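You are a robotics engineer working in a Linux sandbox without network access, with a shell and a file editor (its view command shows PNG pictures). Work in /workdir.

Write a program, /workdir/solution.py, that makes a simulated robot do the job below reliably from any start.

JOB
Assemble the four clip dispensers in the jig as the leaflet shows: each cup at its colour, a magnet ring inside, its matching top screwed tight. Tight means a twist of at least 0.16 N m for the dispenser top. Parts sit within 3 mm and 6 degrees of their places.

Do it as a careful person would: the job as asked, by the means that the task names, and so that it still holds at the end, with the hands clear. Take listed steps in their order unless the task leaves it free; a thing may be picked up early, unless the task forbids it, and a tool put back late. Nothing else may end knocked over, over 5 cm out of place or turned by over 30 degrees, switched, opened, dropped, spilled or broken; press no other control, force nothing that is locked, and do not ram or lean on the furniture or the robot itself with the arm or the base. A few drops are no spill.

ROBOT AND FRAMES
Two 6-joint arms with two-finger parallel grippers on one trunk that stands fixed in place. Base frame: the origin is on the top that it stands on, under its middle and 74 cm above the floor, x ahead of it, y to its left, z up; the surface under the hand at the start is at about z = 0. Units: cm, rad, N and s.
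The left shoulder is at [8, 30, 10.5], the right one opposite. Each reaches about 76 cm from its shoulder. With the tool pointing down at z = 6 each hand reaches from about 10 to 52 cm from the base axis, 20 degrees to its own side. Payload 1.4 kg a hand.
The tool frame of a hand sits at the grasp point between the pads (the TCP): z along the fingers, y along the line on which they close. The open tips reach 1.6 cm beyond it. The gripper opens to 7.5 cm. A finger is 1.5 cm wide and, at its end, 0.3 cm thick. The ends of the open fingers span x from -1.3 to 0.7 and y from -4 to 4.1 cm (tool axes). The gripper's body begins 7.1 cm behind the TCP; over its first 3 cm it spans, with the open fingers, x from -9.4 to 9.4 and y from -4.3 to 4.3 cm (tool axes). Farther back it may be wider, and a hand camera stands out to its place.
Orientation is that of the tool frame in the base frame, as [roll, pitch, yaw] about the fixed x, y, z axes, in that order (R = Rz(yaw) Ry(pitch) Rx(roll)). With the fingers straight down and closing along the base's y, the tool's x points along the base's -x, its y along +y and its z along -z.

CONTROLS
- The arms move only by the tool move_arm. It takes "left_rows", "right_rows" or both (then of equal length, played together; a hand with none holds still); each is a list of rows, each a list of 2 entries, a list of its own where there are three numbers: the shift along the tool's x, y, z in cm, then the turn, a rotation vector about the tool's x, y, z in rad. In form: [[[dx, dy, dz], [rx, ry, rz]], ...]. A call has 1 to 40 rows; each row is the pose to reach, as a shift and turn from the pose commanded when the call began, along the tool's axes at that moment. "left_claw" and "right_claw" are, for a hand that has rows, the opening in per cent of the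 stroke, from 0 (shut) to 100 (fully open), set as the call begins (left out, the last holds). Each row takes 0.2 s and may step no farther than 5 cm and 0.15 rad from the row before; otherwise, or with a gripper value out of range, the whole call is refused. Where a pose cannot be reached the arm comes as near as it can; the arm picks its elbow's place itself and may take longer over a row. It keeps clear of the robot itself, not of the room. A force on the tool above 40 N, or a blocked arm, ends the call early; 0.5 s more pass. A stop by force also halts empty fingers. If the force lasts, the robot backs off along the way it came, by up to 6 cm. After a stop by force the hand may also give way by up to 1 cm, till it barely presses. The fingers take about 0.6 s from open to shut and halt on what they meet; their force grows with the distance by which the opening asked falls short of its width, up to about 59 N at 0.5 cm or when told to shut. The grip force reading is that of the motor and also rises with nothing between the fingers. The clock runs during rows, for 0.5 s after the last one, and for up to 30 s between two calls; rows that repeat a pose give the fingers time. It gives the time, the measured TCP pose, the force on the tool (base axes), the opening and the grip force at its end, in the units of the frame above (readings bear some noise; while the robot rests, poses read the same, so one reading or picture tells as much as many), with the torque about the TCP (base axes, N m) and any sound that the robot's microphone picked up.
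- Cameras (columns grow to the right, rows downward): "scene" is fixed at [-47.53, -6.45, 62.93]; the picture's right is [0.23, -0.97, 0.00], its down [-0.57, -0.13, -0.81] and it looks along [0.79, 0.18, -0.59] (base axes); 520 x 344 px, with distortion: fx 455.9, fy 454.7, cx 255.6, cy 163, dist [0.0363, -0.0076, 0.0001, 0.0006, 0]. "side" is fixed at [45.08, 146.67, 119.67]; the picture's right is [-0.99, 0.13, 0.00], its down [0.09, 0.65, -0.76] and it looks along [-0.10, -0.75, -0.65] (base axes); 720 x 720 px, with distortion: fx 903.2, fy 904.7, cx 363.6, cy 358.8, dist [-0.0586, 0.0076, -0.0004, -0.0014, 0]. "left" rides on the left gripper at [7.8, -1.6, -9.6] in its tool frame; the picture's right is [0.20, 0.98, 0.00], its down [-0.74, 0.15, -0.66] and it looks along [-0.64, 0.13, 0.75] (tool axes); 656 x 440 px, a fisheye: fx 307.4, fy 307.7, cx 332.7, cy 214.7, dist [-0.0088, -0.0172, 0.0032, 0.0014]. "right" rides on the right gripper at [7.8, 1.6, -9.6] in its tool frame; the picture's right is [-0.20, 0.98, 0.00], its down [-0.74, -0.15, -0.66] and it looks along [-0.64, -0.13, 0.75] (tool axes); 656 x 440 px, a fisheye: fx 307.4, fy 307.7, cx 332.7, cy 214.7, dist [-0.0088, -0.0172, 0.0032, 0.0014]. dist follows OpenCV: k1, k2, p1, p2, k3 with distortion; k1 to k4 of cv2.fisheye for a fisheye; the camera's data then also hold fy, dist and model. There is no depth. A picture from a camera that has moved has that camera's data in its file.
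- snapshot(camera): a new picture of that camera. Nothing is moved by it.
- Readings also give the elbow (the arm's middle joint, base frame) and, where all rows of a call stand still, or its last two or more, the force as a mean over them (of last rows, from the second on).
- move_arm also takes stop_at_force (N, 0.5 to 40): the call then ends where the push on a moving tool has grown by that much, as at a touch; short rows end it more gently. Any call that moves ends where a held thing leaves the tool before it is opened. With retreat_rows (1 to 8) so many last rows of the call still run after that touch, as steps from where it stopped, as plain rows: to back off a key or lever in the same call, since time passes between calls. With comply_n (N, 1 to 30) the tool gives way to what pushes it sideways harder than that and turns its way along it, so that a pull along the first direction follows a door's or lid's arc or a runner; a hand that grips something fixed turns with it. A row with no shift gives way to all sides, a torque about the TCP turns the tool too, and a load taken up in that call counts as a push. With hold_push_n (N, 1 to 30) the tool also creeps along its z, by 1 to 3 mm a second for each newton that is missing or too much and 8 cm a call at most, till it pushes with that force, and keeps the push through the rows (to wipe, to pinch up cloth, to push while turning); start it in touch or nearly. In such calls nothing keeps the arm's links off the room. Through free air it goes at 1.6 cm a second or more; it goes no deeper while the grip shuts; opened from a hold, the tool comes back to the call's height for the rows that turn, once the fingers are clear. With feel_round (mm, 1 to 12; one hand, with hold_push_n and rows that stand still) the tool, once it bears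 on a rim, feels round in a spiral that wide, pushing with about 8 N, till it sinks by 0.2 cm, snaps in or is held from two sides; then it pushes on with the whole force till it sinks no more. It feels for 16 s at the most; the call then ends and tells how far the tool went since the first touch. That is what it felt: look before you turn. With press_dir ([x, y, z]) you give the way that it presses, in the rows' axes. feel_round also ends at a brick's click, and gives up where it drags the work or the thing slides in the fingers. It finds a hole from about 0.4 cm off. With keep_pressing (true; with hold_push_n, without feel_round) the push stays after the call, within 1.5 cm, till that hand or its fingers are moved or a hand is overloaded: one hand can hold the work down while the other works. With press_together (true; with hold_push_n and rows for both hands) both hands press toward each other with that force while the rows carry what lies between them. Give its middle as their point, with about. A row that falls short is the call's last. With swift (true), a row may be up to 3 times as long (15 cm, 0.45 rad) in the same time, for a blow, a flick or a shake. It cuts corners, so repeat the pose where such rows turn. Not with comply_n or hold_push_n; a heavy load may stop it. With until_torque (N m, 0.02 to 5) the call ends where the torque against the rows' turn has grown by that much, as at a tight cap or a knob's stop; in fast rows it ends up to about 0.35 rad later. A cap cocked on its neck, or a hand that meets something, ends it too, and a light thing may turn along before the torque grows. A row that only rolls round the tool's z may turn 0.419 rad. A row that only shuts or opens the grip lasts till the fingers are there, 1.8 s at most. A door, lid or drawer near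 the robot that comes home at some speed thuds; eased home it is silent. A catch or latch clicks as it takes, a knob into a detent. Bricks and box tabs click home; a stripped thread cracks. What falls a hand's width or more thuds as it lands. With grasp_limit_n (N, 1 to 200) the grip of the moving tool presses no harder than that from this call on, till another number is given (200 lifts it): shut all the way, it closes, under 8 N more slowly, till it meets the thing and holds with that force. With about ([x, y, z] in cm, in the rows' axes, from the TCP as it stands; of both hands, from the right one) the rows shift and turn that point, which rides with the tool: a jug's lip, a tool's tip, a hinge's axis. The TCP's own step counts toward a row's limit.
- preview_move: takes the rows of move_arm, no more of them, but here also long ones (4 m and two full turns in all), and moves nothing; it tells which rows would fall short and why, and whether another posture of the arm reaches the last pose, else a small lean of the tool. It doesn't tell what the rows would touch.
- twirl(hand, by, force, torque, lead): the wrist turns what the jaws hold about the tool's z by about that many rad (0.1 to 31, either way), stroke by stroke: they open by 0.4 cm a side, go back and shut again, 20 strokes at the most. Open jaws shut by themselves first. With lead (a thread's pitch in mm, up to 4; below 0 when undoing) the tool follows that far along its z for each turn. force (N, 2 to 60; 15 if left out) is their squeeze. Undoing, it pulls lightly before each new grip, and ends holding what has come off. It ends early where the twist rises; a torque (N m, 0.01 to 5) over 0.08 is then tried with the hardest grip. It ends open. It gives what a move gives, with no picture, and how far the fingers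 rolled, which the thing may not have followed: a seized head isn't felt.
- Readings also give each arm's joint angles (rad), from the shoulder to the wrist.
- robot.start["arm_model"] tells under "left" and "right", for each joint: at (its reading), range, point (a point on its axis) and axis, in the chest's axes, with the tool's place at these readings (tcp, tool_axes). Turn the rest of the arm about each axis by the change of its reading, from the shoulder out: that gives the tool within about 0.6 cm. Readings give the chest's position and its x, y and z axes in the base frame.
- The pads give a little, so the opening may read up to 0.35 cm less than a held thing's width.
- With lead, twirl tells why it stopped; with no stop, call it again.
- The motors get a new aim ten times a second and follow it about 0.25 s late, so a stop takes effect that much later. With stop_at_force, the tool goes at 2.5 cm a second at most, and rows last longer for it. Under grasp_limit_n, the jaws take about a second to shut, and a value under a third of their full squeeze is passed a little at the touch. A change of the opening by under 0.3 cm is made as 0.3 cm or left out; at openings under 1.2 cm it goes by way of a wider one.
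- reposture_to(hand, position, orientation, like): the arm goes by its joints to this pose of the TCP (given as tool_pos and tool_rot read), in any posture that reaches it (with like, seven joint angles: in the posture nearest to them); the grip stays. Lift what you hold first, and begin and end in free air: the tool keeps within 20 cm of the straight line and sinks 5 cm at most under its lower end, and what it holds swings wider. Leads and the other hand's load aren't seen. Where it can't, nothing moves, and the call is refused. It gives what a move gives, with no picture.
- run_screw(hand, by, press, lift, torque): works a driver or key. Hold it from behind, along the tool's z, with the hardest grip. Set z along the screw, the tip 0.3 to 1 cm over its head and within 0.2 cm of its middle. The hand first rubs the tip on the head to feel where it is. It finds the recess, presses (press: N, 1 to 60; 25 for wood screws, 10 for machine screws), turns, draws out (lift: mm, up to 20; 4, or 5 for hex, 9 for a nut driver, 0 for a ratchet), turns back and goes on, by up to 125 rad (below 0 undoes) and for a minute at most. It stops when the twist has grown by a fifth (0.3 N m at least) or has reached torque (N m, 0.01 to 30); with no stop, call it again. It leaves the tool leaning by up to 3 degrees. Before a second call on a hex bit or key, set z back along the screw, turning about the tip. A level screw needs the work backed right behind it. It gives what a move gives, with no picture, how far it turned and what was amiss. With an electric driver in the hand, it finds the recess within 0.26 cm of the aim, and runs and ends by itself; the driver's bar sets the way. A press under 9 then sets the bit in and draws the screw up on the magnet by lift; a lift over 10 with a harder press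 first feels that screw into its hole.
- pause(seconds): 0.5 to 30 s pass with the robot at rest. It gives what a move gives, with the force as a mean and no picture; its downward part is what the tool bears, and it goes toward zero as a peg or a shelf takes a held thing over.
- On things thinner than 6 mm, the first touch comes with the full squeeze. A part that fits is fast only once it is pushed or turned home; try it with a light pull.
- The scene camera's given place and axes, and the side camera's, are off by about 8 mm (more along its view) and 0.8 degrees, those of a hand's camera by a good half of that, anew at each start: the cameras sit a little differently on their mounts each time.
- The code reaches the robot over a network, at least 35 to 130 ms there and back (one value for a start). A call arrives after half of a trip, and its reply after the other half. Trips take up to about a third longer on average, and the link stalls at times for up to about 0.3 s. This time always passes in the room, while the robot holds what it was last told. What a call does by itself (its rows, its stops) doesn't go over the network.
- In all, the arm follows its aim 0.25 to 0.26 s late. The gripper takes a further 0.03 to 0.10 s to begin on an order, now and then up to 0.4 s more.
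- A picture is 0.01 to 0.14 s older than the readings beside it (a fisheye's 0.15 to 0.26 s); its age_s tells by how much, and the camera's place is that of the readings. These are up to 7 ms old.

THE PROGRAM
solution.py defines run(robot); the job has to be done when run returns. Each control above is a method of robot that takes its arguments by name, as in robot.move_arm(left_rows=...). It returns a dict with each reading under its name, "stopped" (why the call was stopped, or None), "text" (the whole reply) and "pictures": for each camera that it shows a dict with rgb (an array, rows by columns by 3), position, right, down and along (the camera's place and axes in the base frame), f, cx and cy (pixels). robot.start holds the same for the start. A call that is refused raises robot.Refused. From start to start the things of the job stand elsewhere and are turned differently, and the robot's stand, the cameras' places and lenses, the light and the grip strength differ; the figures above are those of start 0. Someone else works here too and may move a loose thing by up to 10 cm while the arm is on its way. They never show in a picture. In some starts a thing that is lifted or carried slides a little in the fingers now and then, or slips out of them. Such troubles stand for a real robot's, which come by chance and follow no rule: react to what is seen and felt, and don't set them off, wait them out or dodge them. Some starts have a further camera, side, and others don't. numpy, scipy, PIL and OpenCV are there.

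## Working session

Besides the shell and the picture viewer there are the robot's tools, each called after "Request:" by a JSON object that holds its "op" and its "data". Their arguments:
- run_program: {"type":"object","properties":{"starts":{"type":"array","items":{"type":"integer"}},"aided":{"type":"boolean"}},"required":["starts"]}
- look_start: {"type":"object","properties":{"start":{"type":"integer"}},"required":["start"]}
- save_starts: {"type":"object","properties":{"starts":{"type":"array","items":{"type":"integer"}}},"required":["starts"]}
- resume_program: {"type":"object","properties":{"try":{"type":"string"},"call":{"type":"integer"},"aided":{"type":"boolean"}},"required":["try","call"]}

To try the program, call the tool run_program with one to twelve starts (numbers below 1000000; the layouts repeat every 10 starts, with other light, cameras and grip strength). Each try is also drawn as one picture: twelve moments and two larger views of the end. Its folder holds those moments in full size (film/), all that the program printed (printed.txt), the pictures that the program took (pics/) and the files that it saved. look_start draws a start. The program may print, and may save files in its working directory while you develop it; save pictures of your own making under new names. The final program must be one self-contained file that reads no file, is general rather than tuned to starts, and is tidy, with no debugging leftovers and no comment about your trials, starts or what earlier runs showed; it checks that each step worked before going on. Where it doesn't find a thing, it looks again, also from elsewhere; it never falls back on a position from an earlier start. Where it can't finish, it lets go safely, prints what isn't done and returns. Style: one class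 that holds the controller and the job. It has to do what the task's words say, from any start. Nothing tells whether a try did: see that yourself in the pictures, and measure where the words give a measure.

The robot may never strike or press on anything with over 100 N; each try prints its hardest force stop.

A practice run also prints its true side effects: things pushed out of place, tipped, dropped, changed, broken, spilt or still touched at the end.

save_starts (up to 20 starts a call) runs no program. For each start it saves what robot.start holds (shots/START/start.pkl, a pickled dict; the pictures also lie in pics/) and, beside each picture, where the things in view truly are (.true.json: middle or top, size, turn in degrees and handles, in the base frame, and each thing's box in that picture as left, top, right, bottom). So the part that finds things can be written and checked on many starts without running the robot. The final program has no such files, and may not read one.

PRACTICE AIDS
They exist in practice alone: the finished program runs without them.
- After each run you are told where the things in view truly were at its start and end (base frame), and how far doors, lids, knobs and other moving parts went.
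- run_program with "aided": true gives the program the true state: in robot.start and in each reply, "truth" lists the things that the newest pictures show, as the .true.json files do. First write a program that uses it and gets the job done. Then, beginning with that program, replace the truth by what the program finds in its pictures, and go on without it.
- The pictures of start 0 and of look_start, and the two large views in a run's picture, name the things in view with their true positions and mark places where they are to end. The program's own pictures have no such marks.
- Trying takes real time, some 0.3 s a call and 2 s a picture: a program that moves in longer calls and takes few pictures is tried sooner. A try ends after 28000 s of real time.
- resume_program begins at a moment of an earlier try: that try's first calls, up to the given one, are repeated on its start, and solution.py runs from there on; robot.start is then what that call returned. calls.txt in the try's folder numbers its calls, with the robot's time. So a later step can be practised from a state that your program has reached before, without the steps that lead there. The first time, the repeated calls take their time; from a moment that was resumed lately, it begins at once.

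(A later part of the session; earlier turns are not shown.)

```bash
cd /workdir && sed -n 700,1260p final_028.py | cut -c1-200 | head -c 29500
```

```text
            return angles
        step = np.linalg.lstsq(jacobian, error, rcond=None)[0]
        angles += step / max(1, abs(step).max() / 0.4)
    return None


class DispenserJob:
    """The controller of both arms, and the job."""

    def __init__(self, robot):
        self.robot = robot
        self.setbacks = (Trouble, robot.Refused, ValueError)
        self.left, self.right = (self.new_hand(name) for name in ("left", "right"))
        self.jig = self.board = None
        self.order = COLOURS
        self.loose = []
        self.placed = {}
        self.done = set()
        self.tried = []
        self.fallen = set()
        self.missed_at = self.dropped = None
        self.patience, self.trouble = PATIENCE, "no step made progress"
        self.take_readings(robot.start)

    def new_hand(self, name):
        start = self.robot.start
        model, chest = start["arm_model"][name], frame_of(start["chest axes"], start["chest position"])
        axes = np.array(model["axis"])[JOINTS] @ chest[:3, :3].T
        hand = Record(name=name, axes=axes / norm(axes, axis=1, keepdims=True),
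                      points=carried(chest, model["point"])[JOINTS],
                      tool=chest @ frame_of(model["tool_axes"], model["tcp"]),
                      reference=np.array(model["at"])[JOINTS], limits=np.array(model["range"])[JOINTS],
                      side=1 if name == "left" else -1, skew=np.eye(4), trusted=np.eye(4),
                      held=None, ready=False)
        picture = start["pictures"][name]
        hand.mount = inv(hand.tool) @ frame_of([picture[key] for key in ("right", "down", "along")],
                                               picture["position"])
        hand.parked = self.hull(hand, self.leaning(hand, tool_pose(*RESTS[name])), STROKE)
        return hand

    def other(self, hand):
        return self.right if hand.name == "left" else self.left

    # ------------------------------------------------------------------------ motors

    def take_readings(self, reply):
        self.reply = reply
        for hand in (self.left, self.right):
            hand.angles = np.array(reply[hand.name + "_joint angles"])[JOINTS]
            hand.width = reply[hand.name + "_gripper_width"]

    def tool(self, hand):
        """Where the tool truly is, as far as the last picture tells."""
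        return forward(hand, hand.angles, hand.skew)

    def anchor(self, hand):
        """Command the arm to where it stands, so that its command is known again."""
        hand.aim = np.clip(hand.angles, hand.limits[:, 0] + 0.02, hand.limits[:, 1] - 0.02)
        hand.command = forward(hand, hand.aim)
        with suppress(self.robot.Refused):
            self.take_readings(self.robot.reposture_to(
                hand=hand.name, position=hand.command[:3, 3].tolist(),
                orientation=Rotation.from_matrix(hand.command[:3, :3]).as_euler("xyz").tolist(),
                like=list(self.reply[hand.name + "_joint angles"])))

    def play(self, hand, aims, opening=None, **options):
        """Send the motors through these joint aims, a row each; False if until_torque ends it."""
        rows, last = [], hand.command
        aims = np.clip(aims, hand.limits[:, 0] + 0.005, hand.limits[:, 1] - 0.005)
        for aim in aims:
            goal = forward(hand, aim)
            step = difference(goal, last)
            count = int(max(norm(step[:3]) / 4.5, norm(step[3:]) / 0.135)) + 1
            rows += [nudged(last, step * (k + 1) / count) for k in range(count)]
            last = goal
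        if opening is not None:
            options[hand.name + "_claw"] = float(np.clip(100 * opening / STROKE, 0, 100))
        for first in range(0, len(rows), 40):
            options[hand.name + "_rows"] = rows_to(rows[first:first + 40], hand.command)
            self.take_readings(self.robot.move_arm(**options))
            reason = self.reply["stopped"]
            if reason or "out of reach" in self.reply["text"]:
                self.anchor(hand)
                if "until_torque" in options and any(word in str(reason) for word in ("torque", "twist")):
                    return False
                raise Trouble(f"the {hand.name} arm was stopped: {reason or 'out of reach'}")
            hand.command = rows[first:first + 40][-1]
        hand.aim = aims[-1]
        return True

    def lead(self, hand, angles, way):
        """How far each aim has to run ahead for its joint to turn this way."""
        reach = norm(forward(hand, angles)[:2, 3] - hand.points[0, :2])
        back, ahead = LAG + reach * LAG_PER_REACH
        return np.where(way > 0, ahead, -back) * (way != 0)

    def aims_along(self, hand, path):
        """Aims that lead the joints along a path of readings, each ahead by its joint's friction."""
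        aims, lead, turned = [], np.zeros(6), hand.angles
        for angles in path:
            moving = abs(angles - turned) > 0.001
            lead = np.where(moving, self.lead(hand, angles, angles - turned), lead)
            turned = np.where(moving, angles, turned)
            aims.append(angles + lead)
        return aims + [aims[-1]] * 2

    def follow(self, hand, path, relax=True, **options):
        self.play(hand, self.aims_along(hand, path) + [path[-1]] * relax, **options)

    def grip(self, hand, opening, **options):
        self.play(hand, [hand.aim], opening, **options)

    def trim(self, hand, steps):
        """Turn some joints a little and leave the others stuck in their friction."""
        way = np.sign(steps)
        ahead = np.maximum(way * (hand.aim - hand.angles), way * self.lead(hand, hand.angles, way))
        start = np.where(way, hand.angles + way * ahead, hand.aim)
        self.play(hand, [start + steps * share for share in (0.3, 0.7, 1, 1)])

    # ------------------------------------------------------------------------ ways

    def solve(self, hand, goal, seed):
        """The joint readings at which the tool is truly at the goal, and how far out of range they are."""
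        if seed is None:
            bearing = self.bearing(hand, goal)
            seed = (-hand.side * bearing, 0.5, 1.4, 1.1, 1.57, hand.side * wrapped(yaw_of(goal) - bearing))
        angles = inverse(hand, goal, seed, hand.skew)
        if angles is None or angles[2] < 0.45:
            return None, 0.12
        return angles, 0.025 + max(*(hand.limits[:, 0] - angles), *(angles - hand.limits[:, 1]))

    def posture(self, hand, goal, seed=None):
        angles, excess = self.solve(hand, goal, seed)
        return None if excess > 0 else angles

    def leaning(self, hand, goal, seed=None):
        """As posture, but with the fingers swung outward as far as the wrist's range asks."""
        bearing, lean = self.bearing(hand, goal), 0
        for _ in range(12):
            turn = lean * np.array([0, 0, 0, np.sin(bearing), -np.cos(bearing), 0])
            angles, excess = self.solve(hand, nudged(goal, turn), seed)
            if excess <= 0:
                return angles if lean < 0.5 else None
            lean += 0.003 + 0.4 * excess
        return None

    def bearing(self, hand, frame):
        return np.arctan2(*(frame[:3, 3] - hand.points[0])[1::-1])

    def line(self, hand, angles, goal, pace=3.0):
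        """Postures along the straight way from these angles to the goal, or None."""
        start, path = forward(hand, angles, hand.skew), []
        step = difference(goal, start)
        for share in eased(max(norm(step[:3]), 30 * norm(step[3:])), pace):
            angles = self.leaning(hand, nudged(start, step * share), angles)
            if angles is None:
                return None
            path.append(angles)
        return path

    def swing(self, hand, start, end):
        """Postures from start to end with the joints turning evenly and the height kept even."""
        first, last = (forward(hand, angles, hand.skew) for angles in (start, end))
        path = []
        for share in eased(max(apart(first, last), 30 * abs(end - start).max()), 3.0):
            angles = start + share * (end - start)
            tool = forward(hand, angles, hand.skew)
            tool[2, 3] = first[2, 3] + share * (last[2, 3] - first[2, 3])
            level = self.leaning(hand, tool, angles)
            path.append(angles if level is None else level)
        return path

    def hull(self, hand, angles, width):
        """Balls that fill the arm, the hand and its load: centres and radii."""
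        tool, links = chain(hand, angles, hand.skew)
        elbow, wrist = (carried(links[k], hand.points[k]) for k in (2, 3))
        motor = carried(links[4], hand.points[4] + 2.8 * hand.side * hand.axes[4])
        fine = np.vstack(finger_points(width))
        fine = np.vstack([fine, (fine[::2] + fine[1::2]) / 2])
        if hand.held:
            fine = np.vstack([fine, carried(hand.held.pose, hand.held.outline.points[::4])])
        centres = np.vstack([carried(tool, np.vstack([fine, BODY[:, :3], hand.mount[:3, 3] - hand.mount[:3, 2]])),
                             motor, np.linspace(wrist, elbow, 5)])
        return centres, np.r_[np.zeros(len(fine)), BODY[:, 3], 2.4, 4.5, np.full(5, 3.5)]

    def clearance(self, hand, angles, width, ignore=None):
        """The least distance from this posture to the room, the other arm and the parts not at ignore."""
        points, radii = self.hull(hand, angles, width)
        centres, sizes = self.other(hand).parked
        gaps = [points[:, 2] + 1.0 * (radii == 0), trunk_distance(points) - 1,
                (cdist(points, centres) - sizes).min(axis=1) - 3]
        gaps += [part_distance(part, points) for part in self.parts()
                 if ignore is None or apart(part.pose, ignore) > 1]
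        if self.jig:
            gaps += [jig_distance(self.jig.pose, points), carried(inv(self.jig.pose), points)[:, 1] - WALL_Y]
        if self.board is not None:
            gaps.append(board_distance(self.board, points) - 0.5)
        return (np.min(gaps, axis=0) - radii).min()

    def barred(self, hand, tool):
        """Whether the robot would refuse this pose as too near to its own body."""
        angles = self.posture(hand, tool)
        points, radii = self.hull(hand, angles, STROKE)
        if (trunk_distance(points) - radii).min() > 4.5:
            return False
        read = forward(hand, angles)
        way = [tool_pose((24, 12 * hand.side, 16), np.clip(yaw_of(read), -1.3, 1.3), WORK_TILT),
               backed(read, 5), raised(read, -0.7)]
        return "robot's body" in self.robot.preview_move(**{hand.name + "_rows": rows_to(way, hand.command)})["text"]

    def lifted(self, hand, angles, height, plumb):
        """The posture taken toward this height, plumb or along the fingers, as far as the arm reaches."""
        tool = forward(hand, angles, hand.skew)
        way = UP if plumb else -tool[:3, 2]
        for distance in np.arange((height - tool[2, 3]) / way[2], 0.5, -1.5):
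            higher = self.leaning(hand, pose(distance * way) @ tool, angles)
            if higher is not None:
                return higher
        return angles

    def routes(self, hand, end):
        """Ways to a posture, the lowest and most direct first."""
        # An empty hand passes over any part that may have been moved; a load is carried low.
        lowest = 2.8 + hand.held.pose[2, 3] if hand.held else 8.3
        for plumb, height, radius in product((False, True), lowest + np.array([0, 2, 4, 6, 8, 11, 15]), (None, 27)):
            up, over = (self.lifted(hand, angles, height, plumb) for angles in (hand.angles, end))
            stations = [up, over]
            if radius:
                for angles in (up, over):
                    tool = forward(hand, angles, hand.skew)
                    bearing = self.bearing(hand, tool)
                    tool[:2, 3] = hand.points[0, :2] + radius * np.array([np.cos(bearing), np.sin(bearing)])
                    tool[2, 3] = max(height, tool[2, 3])
                    stations.insert(-1, self.leaning(hand, tool, angles))
            if any(station is None for station in stations):
                continue
            legs = [self.swing(hand, *pair) for pair in zip(stations, stations[1:])]
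            if up is not hand.angles:
                legs.insert(0, self.line(hand, hand.angles, forward(hand, up, hand.skew)))
            if over is not end:
                legs.append(self.line(hand, over, forward(hand, end, hand.skew)))
            if all(legs):
                yield sum(legs, [])

    def travel(self, hand, goal, opening=None):
        """Take the tool to the goal by a way that keeps clear of everything."""
        end = self.leaning(hand, goal)
        if end is None or self.clearance(hand, end, hand.width) < -0.5:
            raise Trouble(f"the {hand.name} arm does not reach")
        width = max(hand.width, opening or 0)
        best, least = None, 1.2
        for path in self.routes(hand, end):
            room = np.array([self.clearance(hand, angles, width) for angles in path])
            places = np.array([forward(hand, angles, hand.skew)[:3, 3] for angles in path])
            wanted = np.minimum(*(room[k] - 0.2 + 0.25 * norm(places - places[k], axis=1) for k in (0, -1)))
            shortfall = (np.minimum(wanted, 2.0) - room).max()
            if shortfall < least:
                best, least = path, shortfall
            if shortfall <= 0:
                break
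        if best is None:
            raise Trouble(f"the {hand.name} arm has no free way")
        self.follow(hand, best, opening=opening)

    def resting(self, hand):
        return not hand.held and norm(self.tool(hand)[:3, 3] - RESTS[hand.name][0]) < 4

    def park(self, hand):
        """Take an arm to its rest, where it is out of the other's way."""
        if not self.resting(hand):
            self.travel(hand, tool_pose(*RESTS[hand.name]), None if hand.held else STROKE)

    def make_way_for(self, hand):
        self.park(self.other(hand))

    def move(self, hand, goal, pace=2.0, **options):
        path = self.line(hand, hand.angles, goal, pace)
        if path is None:
            raise Trouble(f"the {hand.name} arm does not reach")
        self.follow(hand, path, **options)

    # ------------------------------------------------------------------------ looking

    def parts(self):
        return self.loose + list(self.placed.values())

    def nearby(self, view):
        """The parts near the camera that no top hides."""
        camera = (view.tool @ view.mount)[:3, 3]
        parts = self.loose + [part for (kind, slot), part in self.placed.items()
                              if kind == "top" or ("top", slot) not in self.placed]
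        return [part for part in parts if norm(part.pose[:3, 3] - camera) < 30]

    def snapshot(self, hand):
        picture = self.robot.snapshot(camera=hand.name)["pictures"][hand.name]
        return Record(picture=picture, angles=hand.angles.copy(), width=hand.width)

    def prepare(self, hand, view):
        view.masks, view.slopes = tints_of(view.picture["rgb"])
        view.hidden = hidden_mask(view.picture, hand.mount, view.width)
        view.mount, view.tool = hand.mount, forward(hand, view.angles, hand.skew)
        return view

    def adopt(self, hand, view, tool):
        """Take a fitted tool pose as the truth about this arm's readings."""
        read, links = chain(hand, view.angles, np.eye(4))
        view.tool, hand.skew = tool, inv(links[5]) @ tool @ inv(read) @ links[5]

    def calibrate_mount(self, hand, views):
        """Shift the camera on the hand so that the fingertips appear where they are seen."""
        pictures = [self.robot.start["pictures"][hand.name]] + [view.picture for view in views]
        lines = sight_lines(pictures[0], hand.mount, find_fingertips(pictures))
        span = STROKE + 2 * FINGERTIP[1]
        depths = np.linalg.lstsq(np.c_[-lines[0], lines[1]], (0, span, 0), rcond=None)[0]
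        position = np.array([FINGERTIP[0], 0, FINGERTIP[2]]) - depths @ lines / 2
        if norm(position - hand.mount[:3, 3]) > 2.5:
            return False
        hand.mount[:3, 3] = position
        return True

    def locate_jig(self, hand, view):
        """Find the jig by its labels and, from it, how far off this arm's readings are."""
        labels = find_labels(view)
        if labels is None:
            return False
        order, pixels = zip(*labels)
        places = on_level(view.picture, view.tool @ view.mount, pixels, PLATE_TOP)
        along = places[0] - places[-1]
        seen = upright(*places.mean(axis=0)[:2], 0, np.arctan2(along[1], along[0])) @ pose((0, -LABEL_Y, 0))
        jig = Record(outline=jig_outline(order), doubt=np.array([3, 3, 1e-3, 1e-4, 1e-4, 0.2]))
        doubt = np.array([0.1, 0.1, 0.5, 0.05, 0.05, 0.005])
        spots = [(x, LABEL_Y, PLATE_TOP) for x in POCKETS]

        def gaps(steps):
            frame, tool = nudged(seen, steps[6:] * jig.doubt), nudged(view.tool, steps[:6] * doubt)
            return np.r_[(project(view.picture, tool @ view.mount, carried(frame, spots)) - pixels).ravel(), steps]

        steps = least_squares(gaps, np.zeros(12)).x
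        jig.pose = nudged(seen, steps[6:] * jig.doubt)
        rough = altered(view, tool=nudged(view.tool, steps[:6] * doubt))
        tool = fit_outlines(rough, [jig], doubt, (9, 6, 4, 2.5, 2.5))
        if jig.match < 0.55:
            return False
        self.order = order
        self.jig = altered(jig, pose=upright(*jig.pose[:2, 3], 0, yaw_of(jig.pose)), doubt=FIXED)
        self.adopt(hand, view, tool)
        hand.trusted = hand.skew
        return True

    def relocate(self, hand, view):
        """Find how far off an arm's readings are by trying many tilts against the known things."""
        trials = []
        for turn in product((-0.12, -0.06, 0, 0.06, 0.12), (-0.12, -0.06, 0, 0.06, 0.12), [0]):
            rough = altered(view, tool=view.tool @ view.mount @ pose(turn=turn) @ inv(view.mount))
            bodies = [self.exposed(rough, body) for body in [self.jig] + self.nearby(view)]
            tool = fit_outlines(rough, bodies, LOST, (14, 9, 5, 3, 2.5), view.tool)
            trials.append((sum(body.hits for body in bodies), bodies[0], tool))
        _, jig, tool = max(trials, key=lambda trial: trial[0])
        if jig.hits < 60 or jig.match < 0.7:
            return False
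        self.adopt(hand, view, tool)
        hand.trusted = hand.skew
        return True

    def square_up(self, hand, views):
        """Shift and turn the jig so that the hand's places, as seen from it, agree with the readings."""
        seen, read = (np.array([tool[:2, 3] @ (1, 1j) for tool in tools]) for tools in
                      ([view.tool for view in views], [forward(hand, view.angles) for view in views]))
        turn = np.angle(np.vdot(seen - seen.mean(), read - read.mean()))
        shift = read.mean() - seen.mean() * np.exp(1j * turn)
        change = upright(shift.real, shift.imag, 0, turn)
        self.jig.pose = change @ self.jig.pose
        return change

    def exposed(self, view, body):
        """The body with those samples of its outline that neither the jig nor another part hides."""
        points = carried(body.pose, body.outline.points)
        lines = (view.tool @ view.mount)[:3, 3] - points
        lines /= norm(lines, axis=1, keepdims=True)
        probes = np.concatenate([points + lines * distance for distance in (0.6, 1, 1.5, 2.2, 3.2, 4.5, 6, 8)])
        gaps = [jig_distance(self.jig.pose, probes)]
        gaps += [part_distance(part, probes) for part in self.parts() if apart(part.pose, body.pose) > 1]
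        return altered(body, outline=portion(body.outline, np.reshape(gaps, (-1, len(points))).min(axis=0) > 0.15))

    def register(self, hand, view):
        """Fit the camera to the jig and to the known parts together; they follow the fit.

        Only a good view of the jig changes what the next fit expects, so errors do not add up.
        """
        parts = self.nearby(view)
        jig, *trials = (self.exposed(view, body) for body in [self.jig] + parts)
        expected = forward(hand, view.angles, hand.trusted)
        self.adopt(hand, view, fit_outlines(view, [jig] + trials, DRIFT, (14, 9, 5, 3, 2.5), expected))
        view.jig = jig
        if jig.hits > 80 and jig.match > 0.75:
            hand.trusted = hand.skew
        for part in self.parts():
            part.seen = False
        for part, trial in zip(parts, trials):
            part.seen = trial.hits > np.clip(0.45 * trial.visible, 14, 30)
            if trial.share > 0.3 and trial.visible > 20:
                part.trust = trial.match
            if trial.share > 0.3 and part.seen:
                part.pose = trial.pose

    def watch_load(self, hand, view):
        """Measure how the held part sits in the fingers, and mask it for the other fits."""
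        load, trials = hand.held, []
        if not self.spans(hand, load):
            raise Trouble(f"the {load.kind} has left the fingers")
        for slide in np.arange(0, 3, 0.6):
            trials.append(altered(load, pose=pose(-slide * view.tool[2, :3] * (1, 0, 1)) @ load.pose, doubt=IN_HAND))
            fit_outlines(altered(view, tool=np.eye(4)), trials[-1:], FIXED, (16, 10, 6, 4, 2.5, 2.5))
            if trials[-1].match > 0.65:
                break
        best = max(trials, key=lambda trial: trial.hits)
        load.seen = best.match > 0.55
        if load.seen:
            # Distance is poorly seen, so it may change only as much as the part has moved in the picture.
            step, ray = (best.pose[:3, 3] - start[:3, 3] for start in (load.pose, hand.mount))
            ray /= norm(ray)
            limit = 1.5 * max(norm(np.cross(step, ray)) - 0.05, 0)
            load.pose = pose(ray * (np.clip(step @ ray, -limit, limit) - step @ ray)) @ best.pose
        view.hidden = covered(view.hidden, view.picture, view.mount, [carried(load.pose, load.outline.points)])

    def look(self, hand):
        view = self.prepare(hand, self.snapshot(hand))
        if hand.held:
            self.watch_load(hand, view)
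        self.register(hand, view)
        if view.jig.visible > 80 and view.jig.match < 0.7 and self.relocate(hand, view):
            self.register(hand, view)
        return view

    def in_sight(self, view, point):
        """Whether nothing known stands between the camera and a part around this point."""
        line = np.linspace(point, (view.tool @ view.mount)[:3, 3], 50)
        gaps = [board_distance(self.board, line) - 0.5, jig_distance(self.jig.pose, line)]
        return np.min(gaps + [part_distance(part, line) for part in self.parts()
                              if apart(part.pose, pose(point)) > 2.5]) > 0

    def standing_parts(self, view, kind, tint):
        """Parts of this kind and tint that stand upright on the table."""
        camera = view.tool @ view.mount
        for x, y in candidates(view, kind, tint, camera[:2, 3] + 12 * camera[:2, 2], 26):
            if jig_distance(self.jig.pose, [(x, y, 0)]) < 0 or not self.in_sight(view, (x, y, HEIGHT[kind])):
                continue
            trials = [new_part(kind, tint, upright(x, y, 0, yaw))
                      for yaw in (np.arange(4) * np.pi / 8 if kind == "cup" else [0])]
            for trial in trials:
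                fit_outlines(view, [trial], FIXED, (5, 3, 2.5))
            yield max(trials, key=lambda trial: trial.hits)

    def fallen_parts(self, view, kind, tint):
        """Parts of this kind and tint that rest on something in whatever pose a fall has left them."""
        stats, pixels = cv2.connectedComponentsWithStats(view.masks[tint] & (1 - view.hidden))[2:]
        for pixel in pixels[1:][stats[1:, cv2.CC_STAT_AREA] > 250]:
            for part in fallen_candidates(view, kind, tint, pixel):
                trial = self.exposed(view, part)
                fit_outlines(view, [trial], FIXED, (6, 4, 2.5, 2.5))
                points = carried(trial.pose, part.outline.points)
                gaps = [points[:, 2], jig_distance(self.jig.pose, points), board_distance(self.board, points)]
                gaps += [part_distance(other, points) for other in self.parts() if not alike(other, trial)]
                if (abs(np.min(gaps)) < 0.8 and trial.hits > 25 and self.in_sight(view, middle_of(trial))
                        and not any(alike(other, trial) for other in self.placed.values())):
                    yield altered(trial, outline=part.outline)

    def detect(self, view, kind, tint):
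        """All loose parts of this kind and tint in this view, the surest first."""
        trials = list(self.standing_parts(view, kind, tint))
        if (kind, tint) in self.fallen:
            trials += self.fallen_parts(view, kind, tint)
        found = [altered(part, trust=part.match, doubt=0.3 * part.doubt) for part in trials
                 if part.match > 0.55 and part.share > 0.5 and part.hits > 20]
        found.sort(key=lambda part: -part.hits * part.match * (0.85 if part.propped else 1))
        eye = (view.tool @ view.mount)[:3, 3]
        return [part for k, part in enumerate(found) if not any(in_line(part, other, eye) for other in found[:k])]

    def unplaced(self, kind, tint):
        """How many parts of this kind and tint have to lie on the table."""
        away = list(self.placed.values()) + [hand.held for hand in (self.left, self.right) if hand.held]
        return (4 if kind == "ring" else 1) - sum((part.kind, part.tint) == (kind, tint) for part in away)

    def lying(self, kind, tint):
        return [part for part in self.loose if (part.kind, part.tint) == (kind, tint)]

    def forget(self, part):
        self.loose = [other for other in self.loose if other is not part]

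    def scan(self, view):
        """Search a view for loose parts. A part at a new place replaces the least trusted record."""
        self.loose = [part for k, part in enumerate(self.loose)
                      if not any(alike(part, other) for other in self.loose[:k])]
        for kind, tint in PARTS:
            count = self.unplaced(kind, tint)
            for part in self.detect(view, kind, tint)[:count] if count else []:
                known = self.lying(kind, tint)
                same = [other for other in known if alike(other, part)]
                if same or len(known) >= count:
                    old = min(same or known, key=lambda other: other.trust + other.seen)
                    if part.trust < old.trust - 0.1 and (old.seen or not same):
                        continue
                    self.forget(old)
                self.loose.append(part)

    def survey(self):
        """Look round with the left hand for the jig, the leaflet and the parts."""
        hand, views = self.left, []
        for index, lookout in enumerate(LOOKOUTS["left"]):
            if self.jig and index > 3:
                break
            self.travel(hand, tool_pose(*lookout), STROKE)
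            views.append(self.snapshot(hand))
            if index > 0 and not self.jig and self.calibrate_mount(hand, views):
                if any(self.locate_jig(hand, self.prepare(hand, view)) for view in views):
                    for view in views:
                        self.register(hand, self.prepare(hand, view))
                    self.board = find_board(views, self.jig.pose)
        if not self.jig:
            raise Trouble("the jig is not to be seen")
        for view in views:
            self.register(hand, self.prepare(hand, view))
        change = self.square_up(hand, [view for view in views if view.jig.hits > 100])
        for view in sorted(views, key=lambda view: view.jig.hits):
            self.adopt(hand, view, change @ view.tool)
        self.board = find_board(views, self.jig.pose)
        for view in views:
            self.scan(view)
        hand.trusted, hand.ready = hand.skew, True

    def enlist_right(self):
        """Calibrate the right hand against the jig, and look at its side of the table."""
        hand, views = self.right, []
        self.make_way_for(hand)
        self.park(hand)
        for lookout in LOOKOUTS["right"]:
            self.travel(hand, tool_pose(*lookout), STROKE)
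            views.append(self.snapshot(hand))
            if len(views) > 2 and self.calibrate_mount(hand, views):
                hand.ready = self.relocate(hand, self.prepare(hand, views[-1]))
            if hand.ready:
                for view in reversed(views):
                    self.register(hand, self.prepare(hand, view))
                    self.scan(view)
                return

    def search(self, kind, tints):
        """Look round till one more loose part of this kind is seen, first where one went missing."""
        def count():
            return sum(len(self.lying(kind, tint)) for tint in tints)

        known = count()
        places = [(hand, tool_pose(*lookout)) for hand in (self.left, self.right) if hand.ready
                  for lookout in LOOKOUTS[hand.name]]
        if self.missed_at is not None:
            hand = self.right if self.right.ready and self.missed_at[1, 3] < -8 else self.left
            places.sort(key=lambda place: apart(place[1] @ pose((-5, 0, 0)), self.missed_at))
            places[:0] = [(hand, tool_pose(carried(upright(*self.missed_at[:2, 3], 13, yaw), (-6, 0, 0)), yaw))
                          for yaw in self.bearing(hand, self.missed_at) + np.array([0, -0.9, 0.9])]
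        for hand, place in places:
            with suppress(Trouble):
```

```bash
cd /workdir && awk 'length>118{print FILENAME": "FNR": "$0}' final_028.py; cat lint.py; grep -n "print(" final_028.py; grep -n -i -E "truth|open\(|pickle|start [0-9]|trial run|run 0" final_028.py
```

```text
final_028.py: 1320:         return raised(tool, max(0, floor + 0.15 - carried(tool, np.vstack(finger_points(open_for(part))))[:, 2].min()))
import ast,re,collections,builtins
src=open('solution.py').read(); t=ast.parse(src)
for i,l in enumerate(src.split('\n'),1):
    if len(l)>118: print('long',i,len(l))
    if l!=l.rstrip(): print('trail',i)
names=collections.Counter(n.id for n in ast.walk(t) if isinstance(n,ast.Name) and isinstance(n.ctx,ast.Load)); attrs=collections.Counter(n.attr for n in ast.walk(t) if isinstance(n,ast.Attribute) and isinstance(n.ctx,ast.Load))
top=set()
for n in t.body:
    if isinstance(n,(ast.FunctionDef,ast.ClassDef)): top.add(n.name)
    elif isinstance(n,ast.Assign): top|={x.id for x in ast.walk(n) if isinstance(x,ast.Name) and isinstance(x.ctx,ast.Store)}
    elif isinstance(n,(ast.Import,ast.ImportFrom)): top|={(a.asname or a.name) for a in n.names}
print('unused top',[n for n in top if not names[n] and n!='run'])
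C=[n for n in t.body if isinstance(n,ast.ClassDef)][-1]
print('unused methods',[f.name for f in C.body if isinstance(f,ast.FunctionDef) and not attrs[f.name] and f.name!='__init__'])
st={n.attr for n in ast.walk(t) if isinstance(n,ast.Attribute) and isinstance(n.ctx,ast.Store)}|{k.arg for n in ast.walk(t) if isinstance(n,ast.Call) and getattr(n.func,'id','') in('Record','altered') for k in n.keywords if k.arg}
print('unread attrs',[a for a in st if not attrs[a]])
for f in [n for n in t.body if isinstance(n,ast.FunctionDef)]+[n for n in C.body if isinstance(n,ast.FunctionDef)]:
    S={n.id for n in ast.walk(f) if isinstance(n,ast.Name) and isinstance(n.ctx,ast.Store)}|{a.arg for n in ast.walk(f) if isinstance(n,ast.arguments) for a in n.args+[x for x in (n.vararg,n.kwarg) if x]}|{n.name for n in ast.walk(f) if isinstance(n,(ast.FunctionDef,ast.ExceptHandler)) and n is not f and n.name}
    Ld={n.id for n in ast.walk(f) if isinstance(n,ast.Name) and isinstance(n.ctx,ast.Load)}
    u=S-Ld-{'_','self'}; d=Ld-S-top-set(dir(builtins))
    if u or d: print(f.name,'unused',u,'undefined',d)
print(len(src.split('\n')),'lines')
1834:            print(f"Stopped because {self.trouble}. Not done:",
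1837:            print("All four dispensers are assembled.")
1004:        """Take a fitted tool pose as the truth about this arm's readings."""
```

```bash
cd /workdir && sed -n 1260,1560p final_028.py
```

```text
            with suppress(Trouble):
                self.make_way_for(hand)
                self.travel(hand, place, STROKE)
                self.scan(self.look(hand))
            if count() > known:
                return
        self.fallen.update(product([kind], tints))
        self.patience -= 7
        raise Trouble(f"a {kind} is nowhere to be seen")

    # ------------------------------------------------------------------------ fine motion

    def correction(self, hand, goal, joints, twist):
        """Turns of these joints alone that best take the tool to the goal, and the error left."""
        tool, jacobian = jacobian_of(hand, hand.angles, hand.skew)
        error, steps = difference(goal, tool), np.zeros(6)
        weights = np.array([1, 1, 1, 1, 1, twist])
        steps[joints] = np.linalg.lstsq(jacobian[:, joints] * weights[:, None], error * weights, rcond=None)[0]
        return steps, error - jacobian @ steps

    def hover(self, hand, goal, gap):
        """The pose from which the shoulder alone lowers the tool by gap into the goal."""
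        angles = self.posture(hand, goal, hand.angles)
        if angles is None:
            raise Trouble(f"the {hand.name} arm does not reach")
        angles[SHOULDER] += gap / jacobian_of(hand, angles, hand.skew)[1][2, SHOULDER]
        return forward(hand, angles, hand.skew)

    def line_up(self, hand, sight, gap, tolerance):
        """Come to hover gap over the pose that sight() measures, and trim with the wrist."""
        goal = sight()
        for attempt in range(10):
            steps, rest = self.correction(hand, goal, [SHOULDER] + WRIST, 3)
            miss = self.correction(hand, goal, [SHOULDER], 0)[1]
            height = self.tool(hand)[2, 3] - goal[2, 3]
            if norm(rest[3:5]) > 0.035 or norm(miss[:2]) > 0.9 or not 0.3 * gap < height < gap + 0.5:
                self.move(hand, self.hover(hand, goal, gap), 1.0)
            elif norm(miss[:2]) > tolerance * (1 + attempt / 8) or abs(miss[5]) > 0.02:
                steps[SHOULDER] = 0
                self.trim(hand, np.where(abs(steps) > 0.0015, steps, 0))
            else:
                return goal
            goal = sight()
        raise Trouble(f"the {hand.name} hand does not line up")

    def sink(self, hand, height, relax=True):
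        """Lower the tool to this height by the shoulder alone."""
        tool, jacobian = jacobian_of(hand, hand.angles, hand.skew)
        step = np.eye(6)[SHOULDER] * (height - tool[2, 3]) / jacobian[2, SHOULDER]
        self.follow(hand, [hand.angles + share * step for share in eased(abs(height - tool[2, 3]), 0.4)], relax)

    # ------------------------------------------------------------------------ picking

    def grasp_pose(self, part, yaw, tilt):
        """The tool's pose for taking a part, as near to this yaw and tilt as its shape and its support allow."""
        wish = inv(part.pose) @ tool_pose((0, 0, 0), yaw, tilt)
        yaw = yaw_of(wish) - (wrapped(yaw_of(wish), np.pi / 2) if part.kind == "cup" else 0)
        x, z = PAD_POINT[part.kind]
        tool = part.pose @ tool_pose(GRIP_HEIGHT[part.kind] * UP, yaw, slant_of(inv(wish))) @ pose((-x, 0, -z))
        floor = POCKET_FLOOR + MOUTH if part.kind == "ring" and part.pose[2, 3] > RING_SEAT else 0
        return raised(tool, max(0, floor + 0.15 - carried(tool, np.vstack(finger_points(open_for(part))))[:, 2].min()))

    def room_at(self, hand, tool, width, ignore):
        """The clearance at a pose and on the way down to it; -inf where the arm does not reach."""
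        room, angles = np.inf, None
        for distance in (0, 2, 5):
            angles = (self.leaning if distance > 2 else self.posture)(hand, backed(tool, distance), angles)
            if angles is None:
                return -np.inf
            room = min(room, self.clearance(hand, angles, width, ignore))
        return room

    def grasps(self, hand, part, tilts):
        """Ways to take a part, each with a cost for its slant and twist, relays and like ones that failed."""
        bearing = self.bearing(hand, part.pose)
        # What has fallen onto the jig is in the way of the work, so it is taken first.
        urgency = 30 if jig_distance(self.jig.pose, [middle_of(part) * (1, 1, 0)])[0] < 1 else 0
        for twist, tilt in product(np.radians(np.arange(-105, 106, 15)), tilts):
            tool = self.grasp_pose(part, bearing + twist, tilt)
            if abs(wrapped(yaw_of(tool) - bearing - twist)) > np.radians(7.5):
                continue
            slant = slant_of(inv(tool) @ part.pose)
            relays = (hand is self.right or abs(slant - WORK_TILT) > 0.07) + 2 * np.sum(abs(slant) > SLANT_STAGES)
            gaps = [difference(tool, other) for name, other in self.tried if name == hand.name]
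            cost = (3 * abs(slant - WORK_TILT) + 0.5 * abs(twist) + 6 * abs(tool[2, 1]) + RELAY_COST * relays
                    + sum(np.exp(-(norm(gap[:3]) / 3) ** 2 - (norm(gap[3:]) / 0.4) ** 2) for gap in gaps))
            yield Record(hand=hand, part=part, tool=tool, yaw=yaw_of(tool), tilt=tilt, cost=cost - urgency)

    def best_grasp(self, hands, parts, tilts):
        """The grasp that has the most room at the least cost, or None."""
        best = None
        pairs = [(hand, part) for hand, part in product(hands, parts) if hand.side * part.pose[1, 3] > -25]
        for grasp in sorted((grasp for pair in pairs for grasp in self.grasps(*pair, tilts)),
                            key=lambda grasp: grasp.cost):
            if best and best.cost <= grasp.cost:
                break
            grasp.room = self.room_at(grasp.hand, grasp.tool, open_for(grasp.part), grasp.part.pose)
            grasp.cost += 4 * max(1.2 - grasp.room, 0)
            if grasp.room > 0.1 and not (best and best.cost <= grasp.cost):
                grasp.cost += 5 * self.barred(grasp.hand, grasp.tool)
                best = best if best and best.cost <= grasp.cost else grasp
        return best

    def close_on(self, hand, part, yaw, tilt):
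        """With the open fingers around a part: line them up, lower them and shut them."""
        def sight():
            self.look(hand)
            if not part.seen:
                raise Trouble(f"the {part.kind} is not between the fingers")
            return self.grasp_pose(part, yaw, tilt)

        goal = self.line_up(hand, sight, 0.8, 0.3 if part.kind == "cup" else 0.17)
        for _ in range(3):
            self.sink(hand, goal[2, 3])
            goal = sight()
            if abs(self.tool(hand)[2, 3] - goal[2, 3]) < (0.4 if part.kind == "cup" else 0.2):
                break
        self.shut(hand, part)

    def shut(self, hand, part):
        self.grip(hand, 0, grasp_limit_n=GRIP_FORCE[part.kind])
        if not self.spans(hand, part):
            raise Trouble(f"the fingers missed the {part.kind}")

    def spans(self, hand, part):
        return abs(hand.width - 2 * RADIUS[part.kind] + 0.1) < 0.45

    def seat_in_hand(self, hand, part):
        """The pose in the tool's frame of a part that the fingers have just centred."""
        seat = inv(self.tool(hand)) @ part.pose
        seat[1, 3] = 0
        return seat @ upright(0, 0, 0, yaw_of(inv(seat)))

    def take_up(self, hand, part):
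        """Lift the gripped part a little and see how it sits."""
        self.forget(part)
        hand.held = new_part(part.kind, part.tint, self.seat_in_hand(hand, part))
        self.move(hand, backed(self.tool(hand), 1.6))
        self.look(hand)

    def pick(self, parts):
        """Take that one of these parts which is easiest to take, or else a part that hems them in."""
        hands = [hand for hand in (self.left, self.right) if hand.ready]
        neighbours = [other for other in self.loose
                      if other.kind != parts[0].kind and norm(middle_of(other) - middle_of(parts[0])) < 7.5]
        grasp = self.best_grasp(hands, parts, RELAY_TILTS) or self.best_grasp(hands, neighbours, RELAY_TILTS)
        if grasp is None:
            self.missed_at = parts[0].pose
            self.forget(parts[0])
            raise Trouble(f"no {parts[0].kind} can be reached")
        hand, part, yaw, tilt = grasp.hand, grasp.part, grasp.yaw, grasp.tilt
        self.missed_at = part.pose
        self.tried.append((hand.name, grasp.tool))
        self.make_way_for(hand)
        self.travel(hand, backed(grasp.tool, 5), open_for(part))
        self.scan(self.look(hand))
        found = [other for other in self.loose if other.seen and alike(other, part)
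                 and other.pose[:3, 2] @ part.pose[:3, 2] > 0.95]
        if not found:
            self.forget(part)
            raise Trouble(f"the {part.kind} is no longer where it was")
        part = found[0]
        if lean_of(part.pose) > 0.1:
            # From close by, too little of a fallen part is seen to tell how it is turned.
            part.doubt = np.r_[part.doubt[:3], FIXED[3:]]
        goal = self.grasp_pose(part, yaw, tilt)
        if self.room_at(hand, goal, open_for(part), part.pose) < min(grasp.room, 0.8) - 0.4:
            raise Trouble(f"something is in the way of the {part.kind}")
        self.move(hand, self.hover(hand, goal, 0.8))
        self.close_on(hand, part, yaw, tilt)
        self.take_up(hand, part)
        self.tried.clear()

    def let_go(self, hand):
        """Open the fingers a little and draw them back; returns the part, at its pose."""
        part, tool = hand.held, self.tool(hand)
        self.grip(hand, open_for(part))
        part.pose, hand.held = tool @ part.pose, None
        self.move(hand, backed(self.tool(hand), 4.5))
        return part

    # ------------------------------------------------------------------------ carrying

    def room_on_table(self, places):
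        """How far these places on the table are from all that stands on it."""
        return np.min([part_distance(part, places) for part in self.parts()]
                      + [jig_distance(self.jig.pose, places), board_distance(self.board, places),
                         trunk_distance(places) - 4], axis=0)

    def detour(self, hand, goal):
        """Places to pass on the way to the goal so that the load is mostly over bare table."""
        places = np.mgrid[:70, -50:70, :1].reshape(3, -1).T
        x, y, _ = carried(inv(self.jig.pose), places).T
        risk = np.clip((RADIUS[hand.held.kind] + 2.5 - self.room_on_table(places)) / 2, 0, 1)
        risk = np.maximum(risk, (y < 0) & (abs(x) < 22)).reshape(70, -1)

        def risk_at(spots):
            return map_coordinates(risk, [spots.real, spots.imag + 50], order=1, cval=1)

        # The arm swings about its shoulder, so legs are straight in the logarithm of the place.
        shoulder = hand.points[0] @ (1, 1j, 0)
        ends = np.array([frame[:2, 3] @ (1, 1j) for frame in (self.tool(hand) @ hand.held.pose, goal)])
        nodes = np.add.outer(np.log(np.arange(20, 45, 2.5)), 1j * hand.side * np.arange(-1.7, 1, 0.09)).ravel()
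        nodes = np.r_[np.log(ends - shoulder), nodes[risk_at(shoulder + np.exp(nodes)) < 0.2]]
        legs = shoulder + np.exp(np.linspace(nodes[:, None], nodes, 24))
        costs = (abs(np.diff(legs, axis=0)) * (0.06 + risk_at((legs[1:] + legs[:-1]) / 2))).sum(axis=0)
        before = dijkstra(costs + 0.8, indices=0, return_predecessors=True)[1]
        way = [before[1]]
        while way[0] != 0:
            way.insert(0, before[way[0]])
        return [(spot.real, spot.imag) for spot in shoulder + np.exp(nodes[way[1:]])]

    def carry_toward(self, hand, goal):
        """Bring the held part near the goal, low and over bare table, where a fall does no harm."""
        for x, y in self.detour(hand, goal):
            turn = self.bearing(hand, upright(x, y, 0)) - self.bearing(hand, goal)
            for height in (2.8, 4.8, 6.8, 8.8):
                tool = upright(x, y, height, turn) @ pose(-goal[:3, 3]) @ goal @ inv(hand.held.pose)
                angles = self.leaning(hand, tool)
                if angles is not None and self.clearance(hand, angles, hand.width) > 1.5:
                    self.travel(hand, tool)
                    self.look(hand)
                    break

    def spots(self, hand, lean):
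        """Near places where the hand can leave its part at this lean, each with the room that it has there."""
        part, here = hand.held, self.tool(hand) @ hand.held.pose
        places = carried(self.jig.pose, [(x, y, 0) for x in range(-32, 31, 2) for y in range(-8, 23, 2)])
        room = self.room_on_table(places)
        handy = abs(norm(places[:, :2] - self.left.points[0, :2], axis=1) - 31) < 11
        order = np.argsort(norm(places - here[:3, 3], axis=1) + 6 * np.maximum(6.5 - room, 0))
        for place, twist in product(places[order[((room > 3.5) & handy)[order]]],
                                    (0, wrapped(yaw_of(here) - self.bearing(hand, here)), -np.pi / 2, np.pi / 2)):
            spot = upright(*place, self.bearing(hand, pose(place)) + twist)
            tool = raised(tipped(part.kind, spot, lean), 0.5) @ inv(part.pose)
            gap = self.room_at(hand, tool, open_for(part), None)
            if gap > 0:
                yield spot, gap

    def free_spot(self, hand):
        """A pose to leave the held part in, as upright as may be and easy to take again, and how it settles."""
        part, slant = hand.held, slant_of(hand.held.pose)
        for lean in np.copysign(RELEASE_LEANS, slant):
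            best, least = None, np.inf
            for spot, gap in islice(self.spots(hand, lean), 40 if abs(slant - lean) < 1.1 else 0):
                settled = new_part(part.kind, part.tint, tipped(part.kind, spot, lean - wrapped(lean, np.pi / 2)))
                grasp = self.best_grasp([altered(self.left, held=None)], [settled],
                                        [WORK_TILT] if abs(lean) < 1 else RELAY_TILTS)
                if grasp and grasp.cost + 4 * max(1 - gap, 0) < least:
                    best, least = (tipped(part.kind, spot, lean), settled), grasp.cost + 4 * max(1 - gap, 0)
                if least < 0.8:
                    break
            if best:
                return best
        raise Trouble(f"there is no free place for the {part.kind}")

    def set_down(self, hand):
        """Leave the held part on the table, where the left hand can take it better."""
        spot, settled = self.free_spot(hand)
        self.carry_toward(hand, spot)
        self.travel(hand, raised(spot, 1.5) @ inv(hand.held.pose))
        self.look(hand)
        self.move(hand, raised(spot, -0.25) @ inv(hand.held.pose), 0.5)
        shift = difference(self.let_go(hand).pose, spot) * (1, 1, 0, 0, 0, 1)
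        self.loose.append(altered(settled, pose=nudged(settled.pose, shift),
                                  doubt=settled.doubt if lean_of(spot) < 1 else TUMBLED))
        self.look(hand)

    def suits_jig(self, hand):
        """Whether the held part sits in the fingers as its assembly needs."""
        part = hand.held
        due = inv(self.grasp_pose(altered(part, pose=np.eye(4)), 0, WORK_TILT))
        middle = GRIP_HEIGHT[part.kind] * UP
        across, _, depth = carried(part.pose, middle) - carried(due, middle)
        tilt = np.arccos(np.clip(part.pose[:3, 2] @ due[:3, 2], -1, 1))
        return (hand is self.left and part.seen and tilt < 0.1
                and abs(across) < 0.8 and abs(depth) < DEPTH_PLAY[part.kind])

    def check_load(self, hand):
        if not self.suits_jig(hand):
            raise Trouble(f"the {hand.held.kind} has slid in the fingers")

    # ------------------------------------------------------------------------ assembling

    def pocket(self, slot):
        return self.jig.pose @ upright(POCKETS[slot], 0, POCKET_FLOOR, -np.pi / 2)

    def over_cup(self, slot, height, yaw):
        return upright(*self.placed["cup", slot].pose[:2, 3], POCKET_FLOOR + height, yaw)

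    def bring_over(self, hand, seat, height, twists):
        """Carry the held part over its seat, at the first twist that leaves the arm room; returns its yaw."""
        def cost(index):
            angles = self.posture(hand, seat @ upright(0, 0, height, twists[index]) @ inv(hand.held.pose))
            return np.inf if angles is None else index + 4 * max(1.5 - self.clearance(hand, angles, hand.width), 0)

        twist = twists[min(range(len(twists)), key=cost)]
        goal = seat @ upright(0, 0, height, twist)
        self.carry_toward(hand, goal)
        self.check_load(hand)
        self.travel(hand, goal @ inv(hand.held.pose))
```

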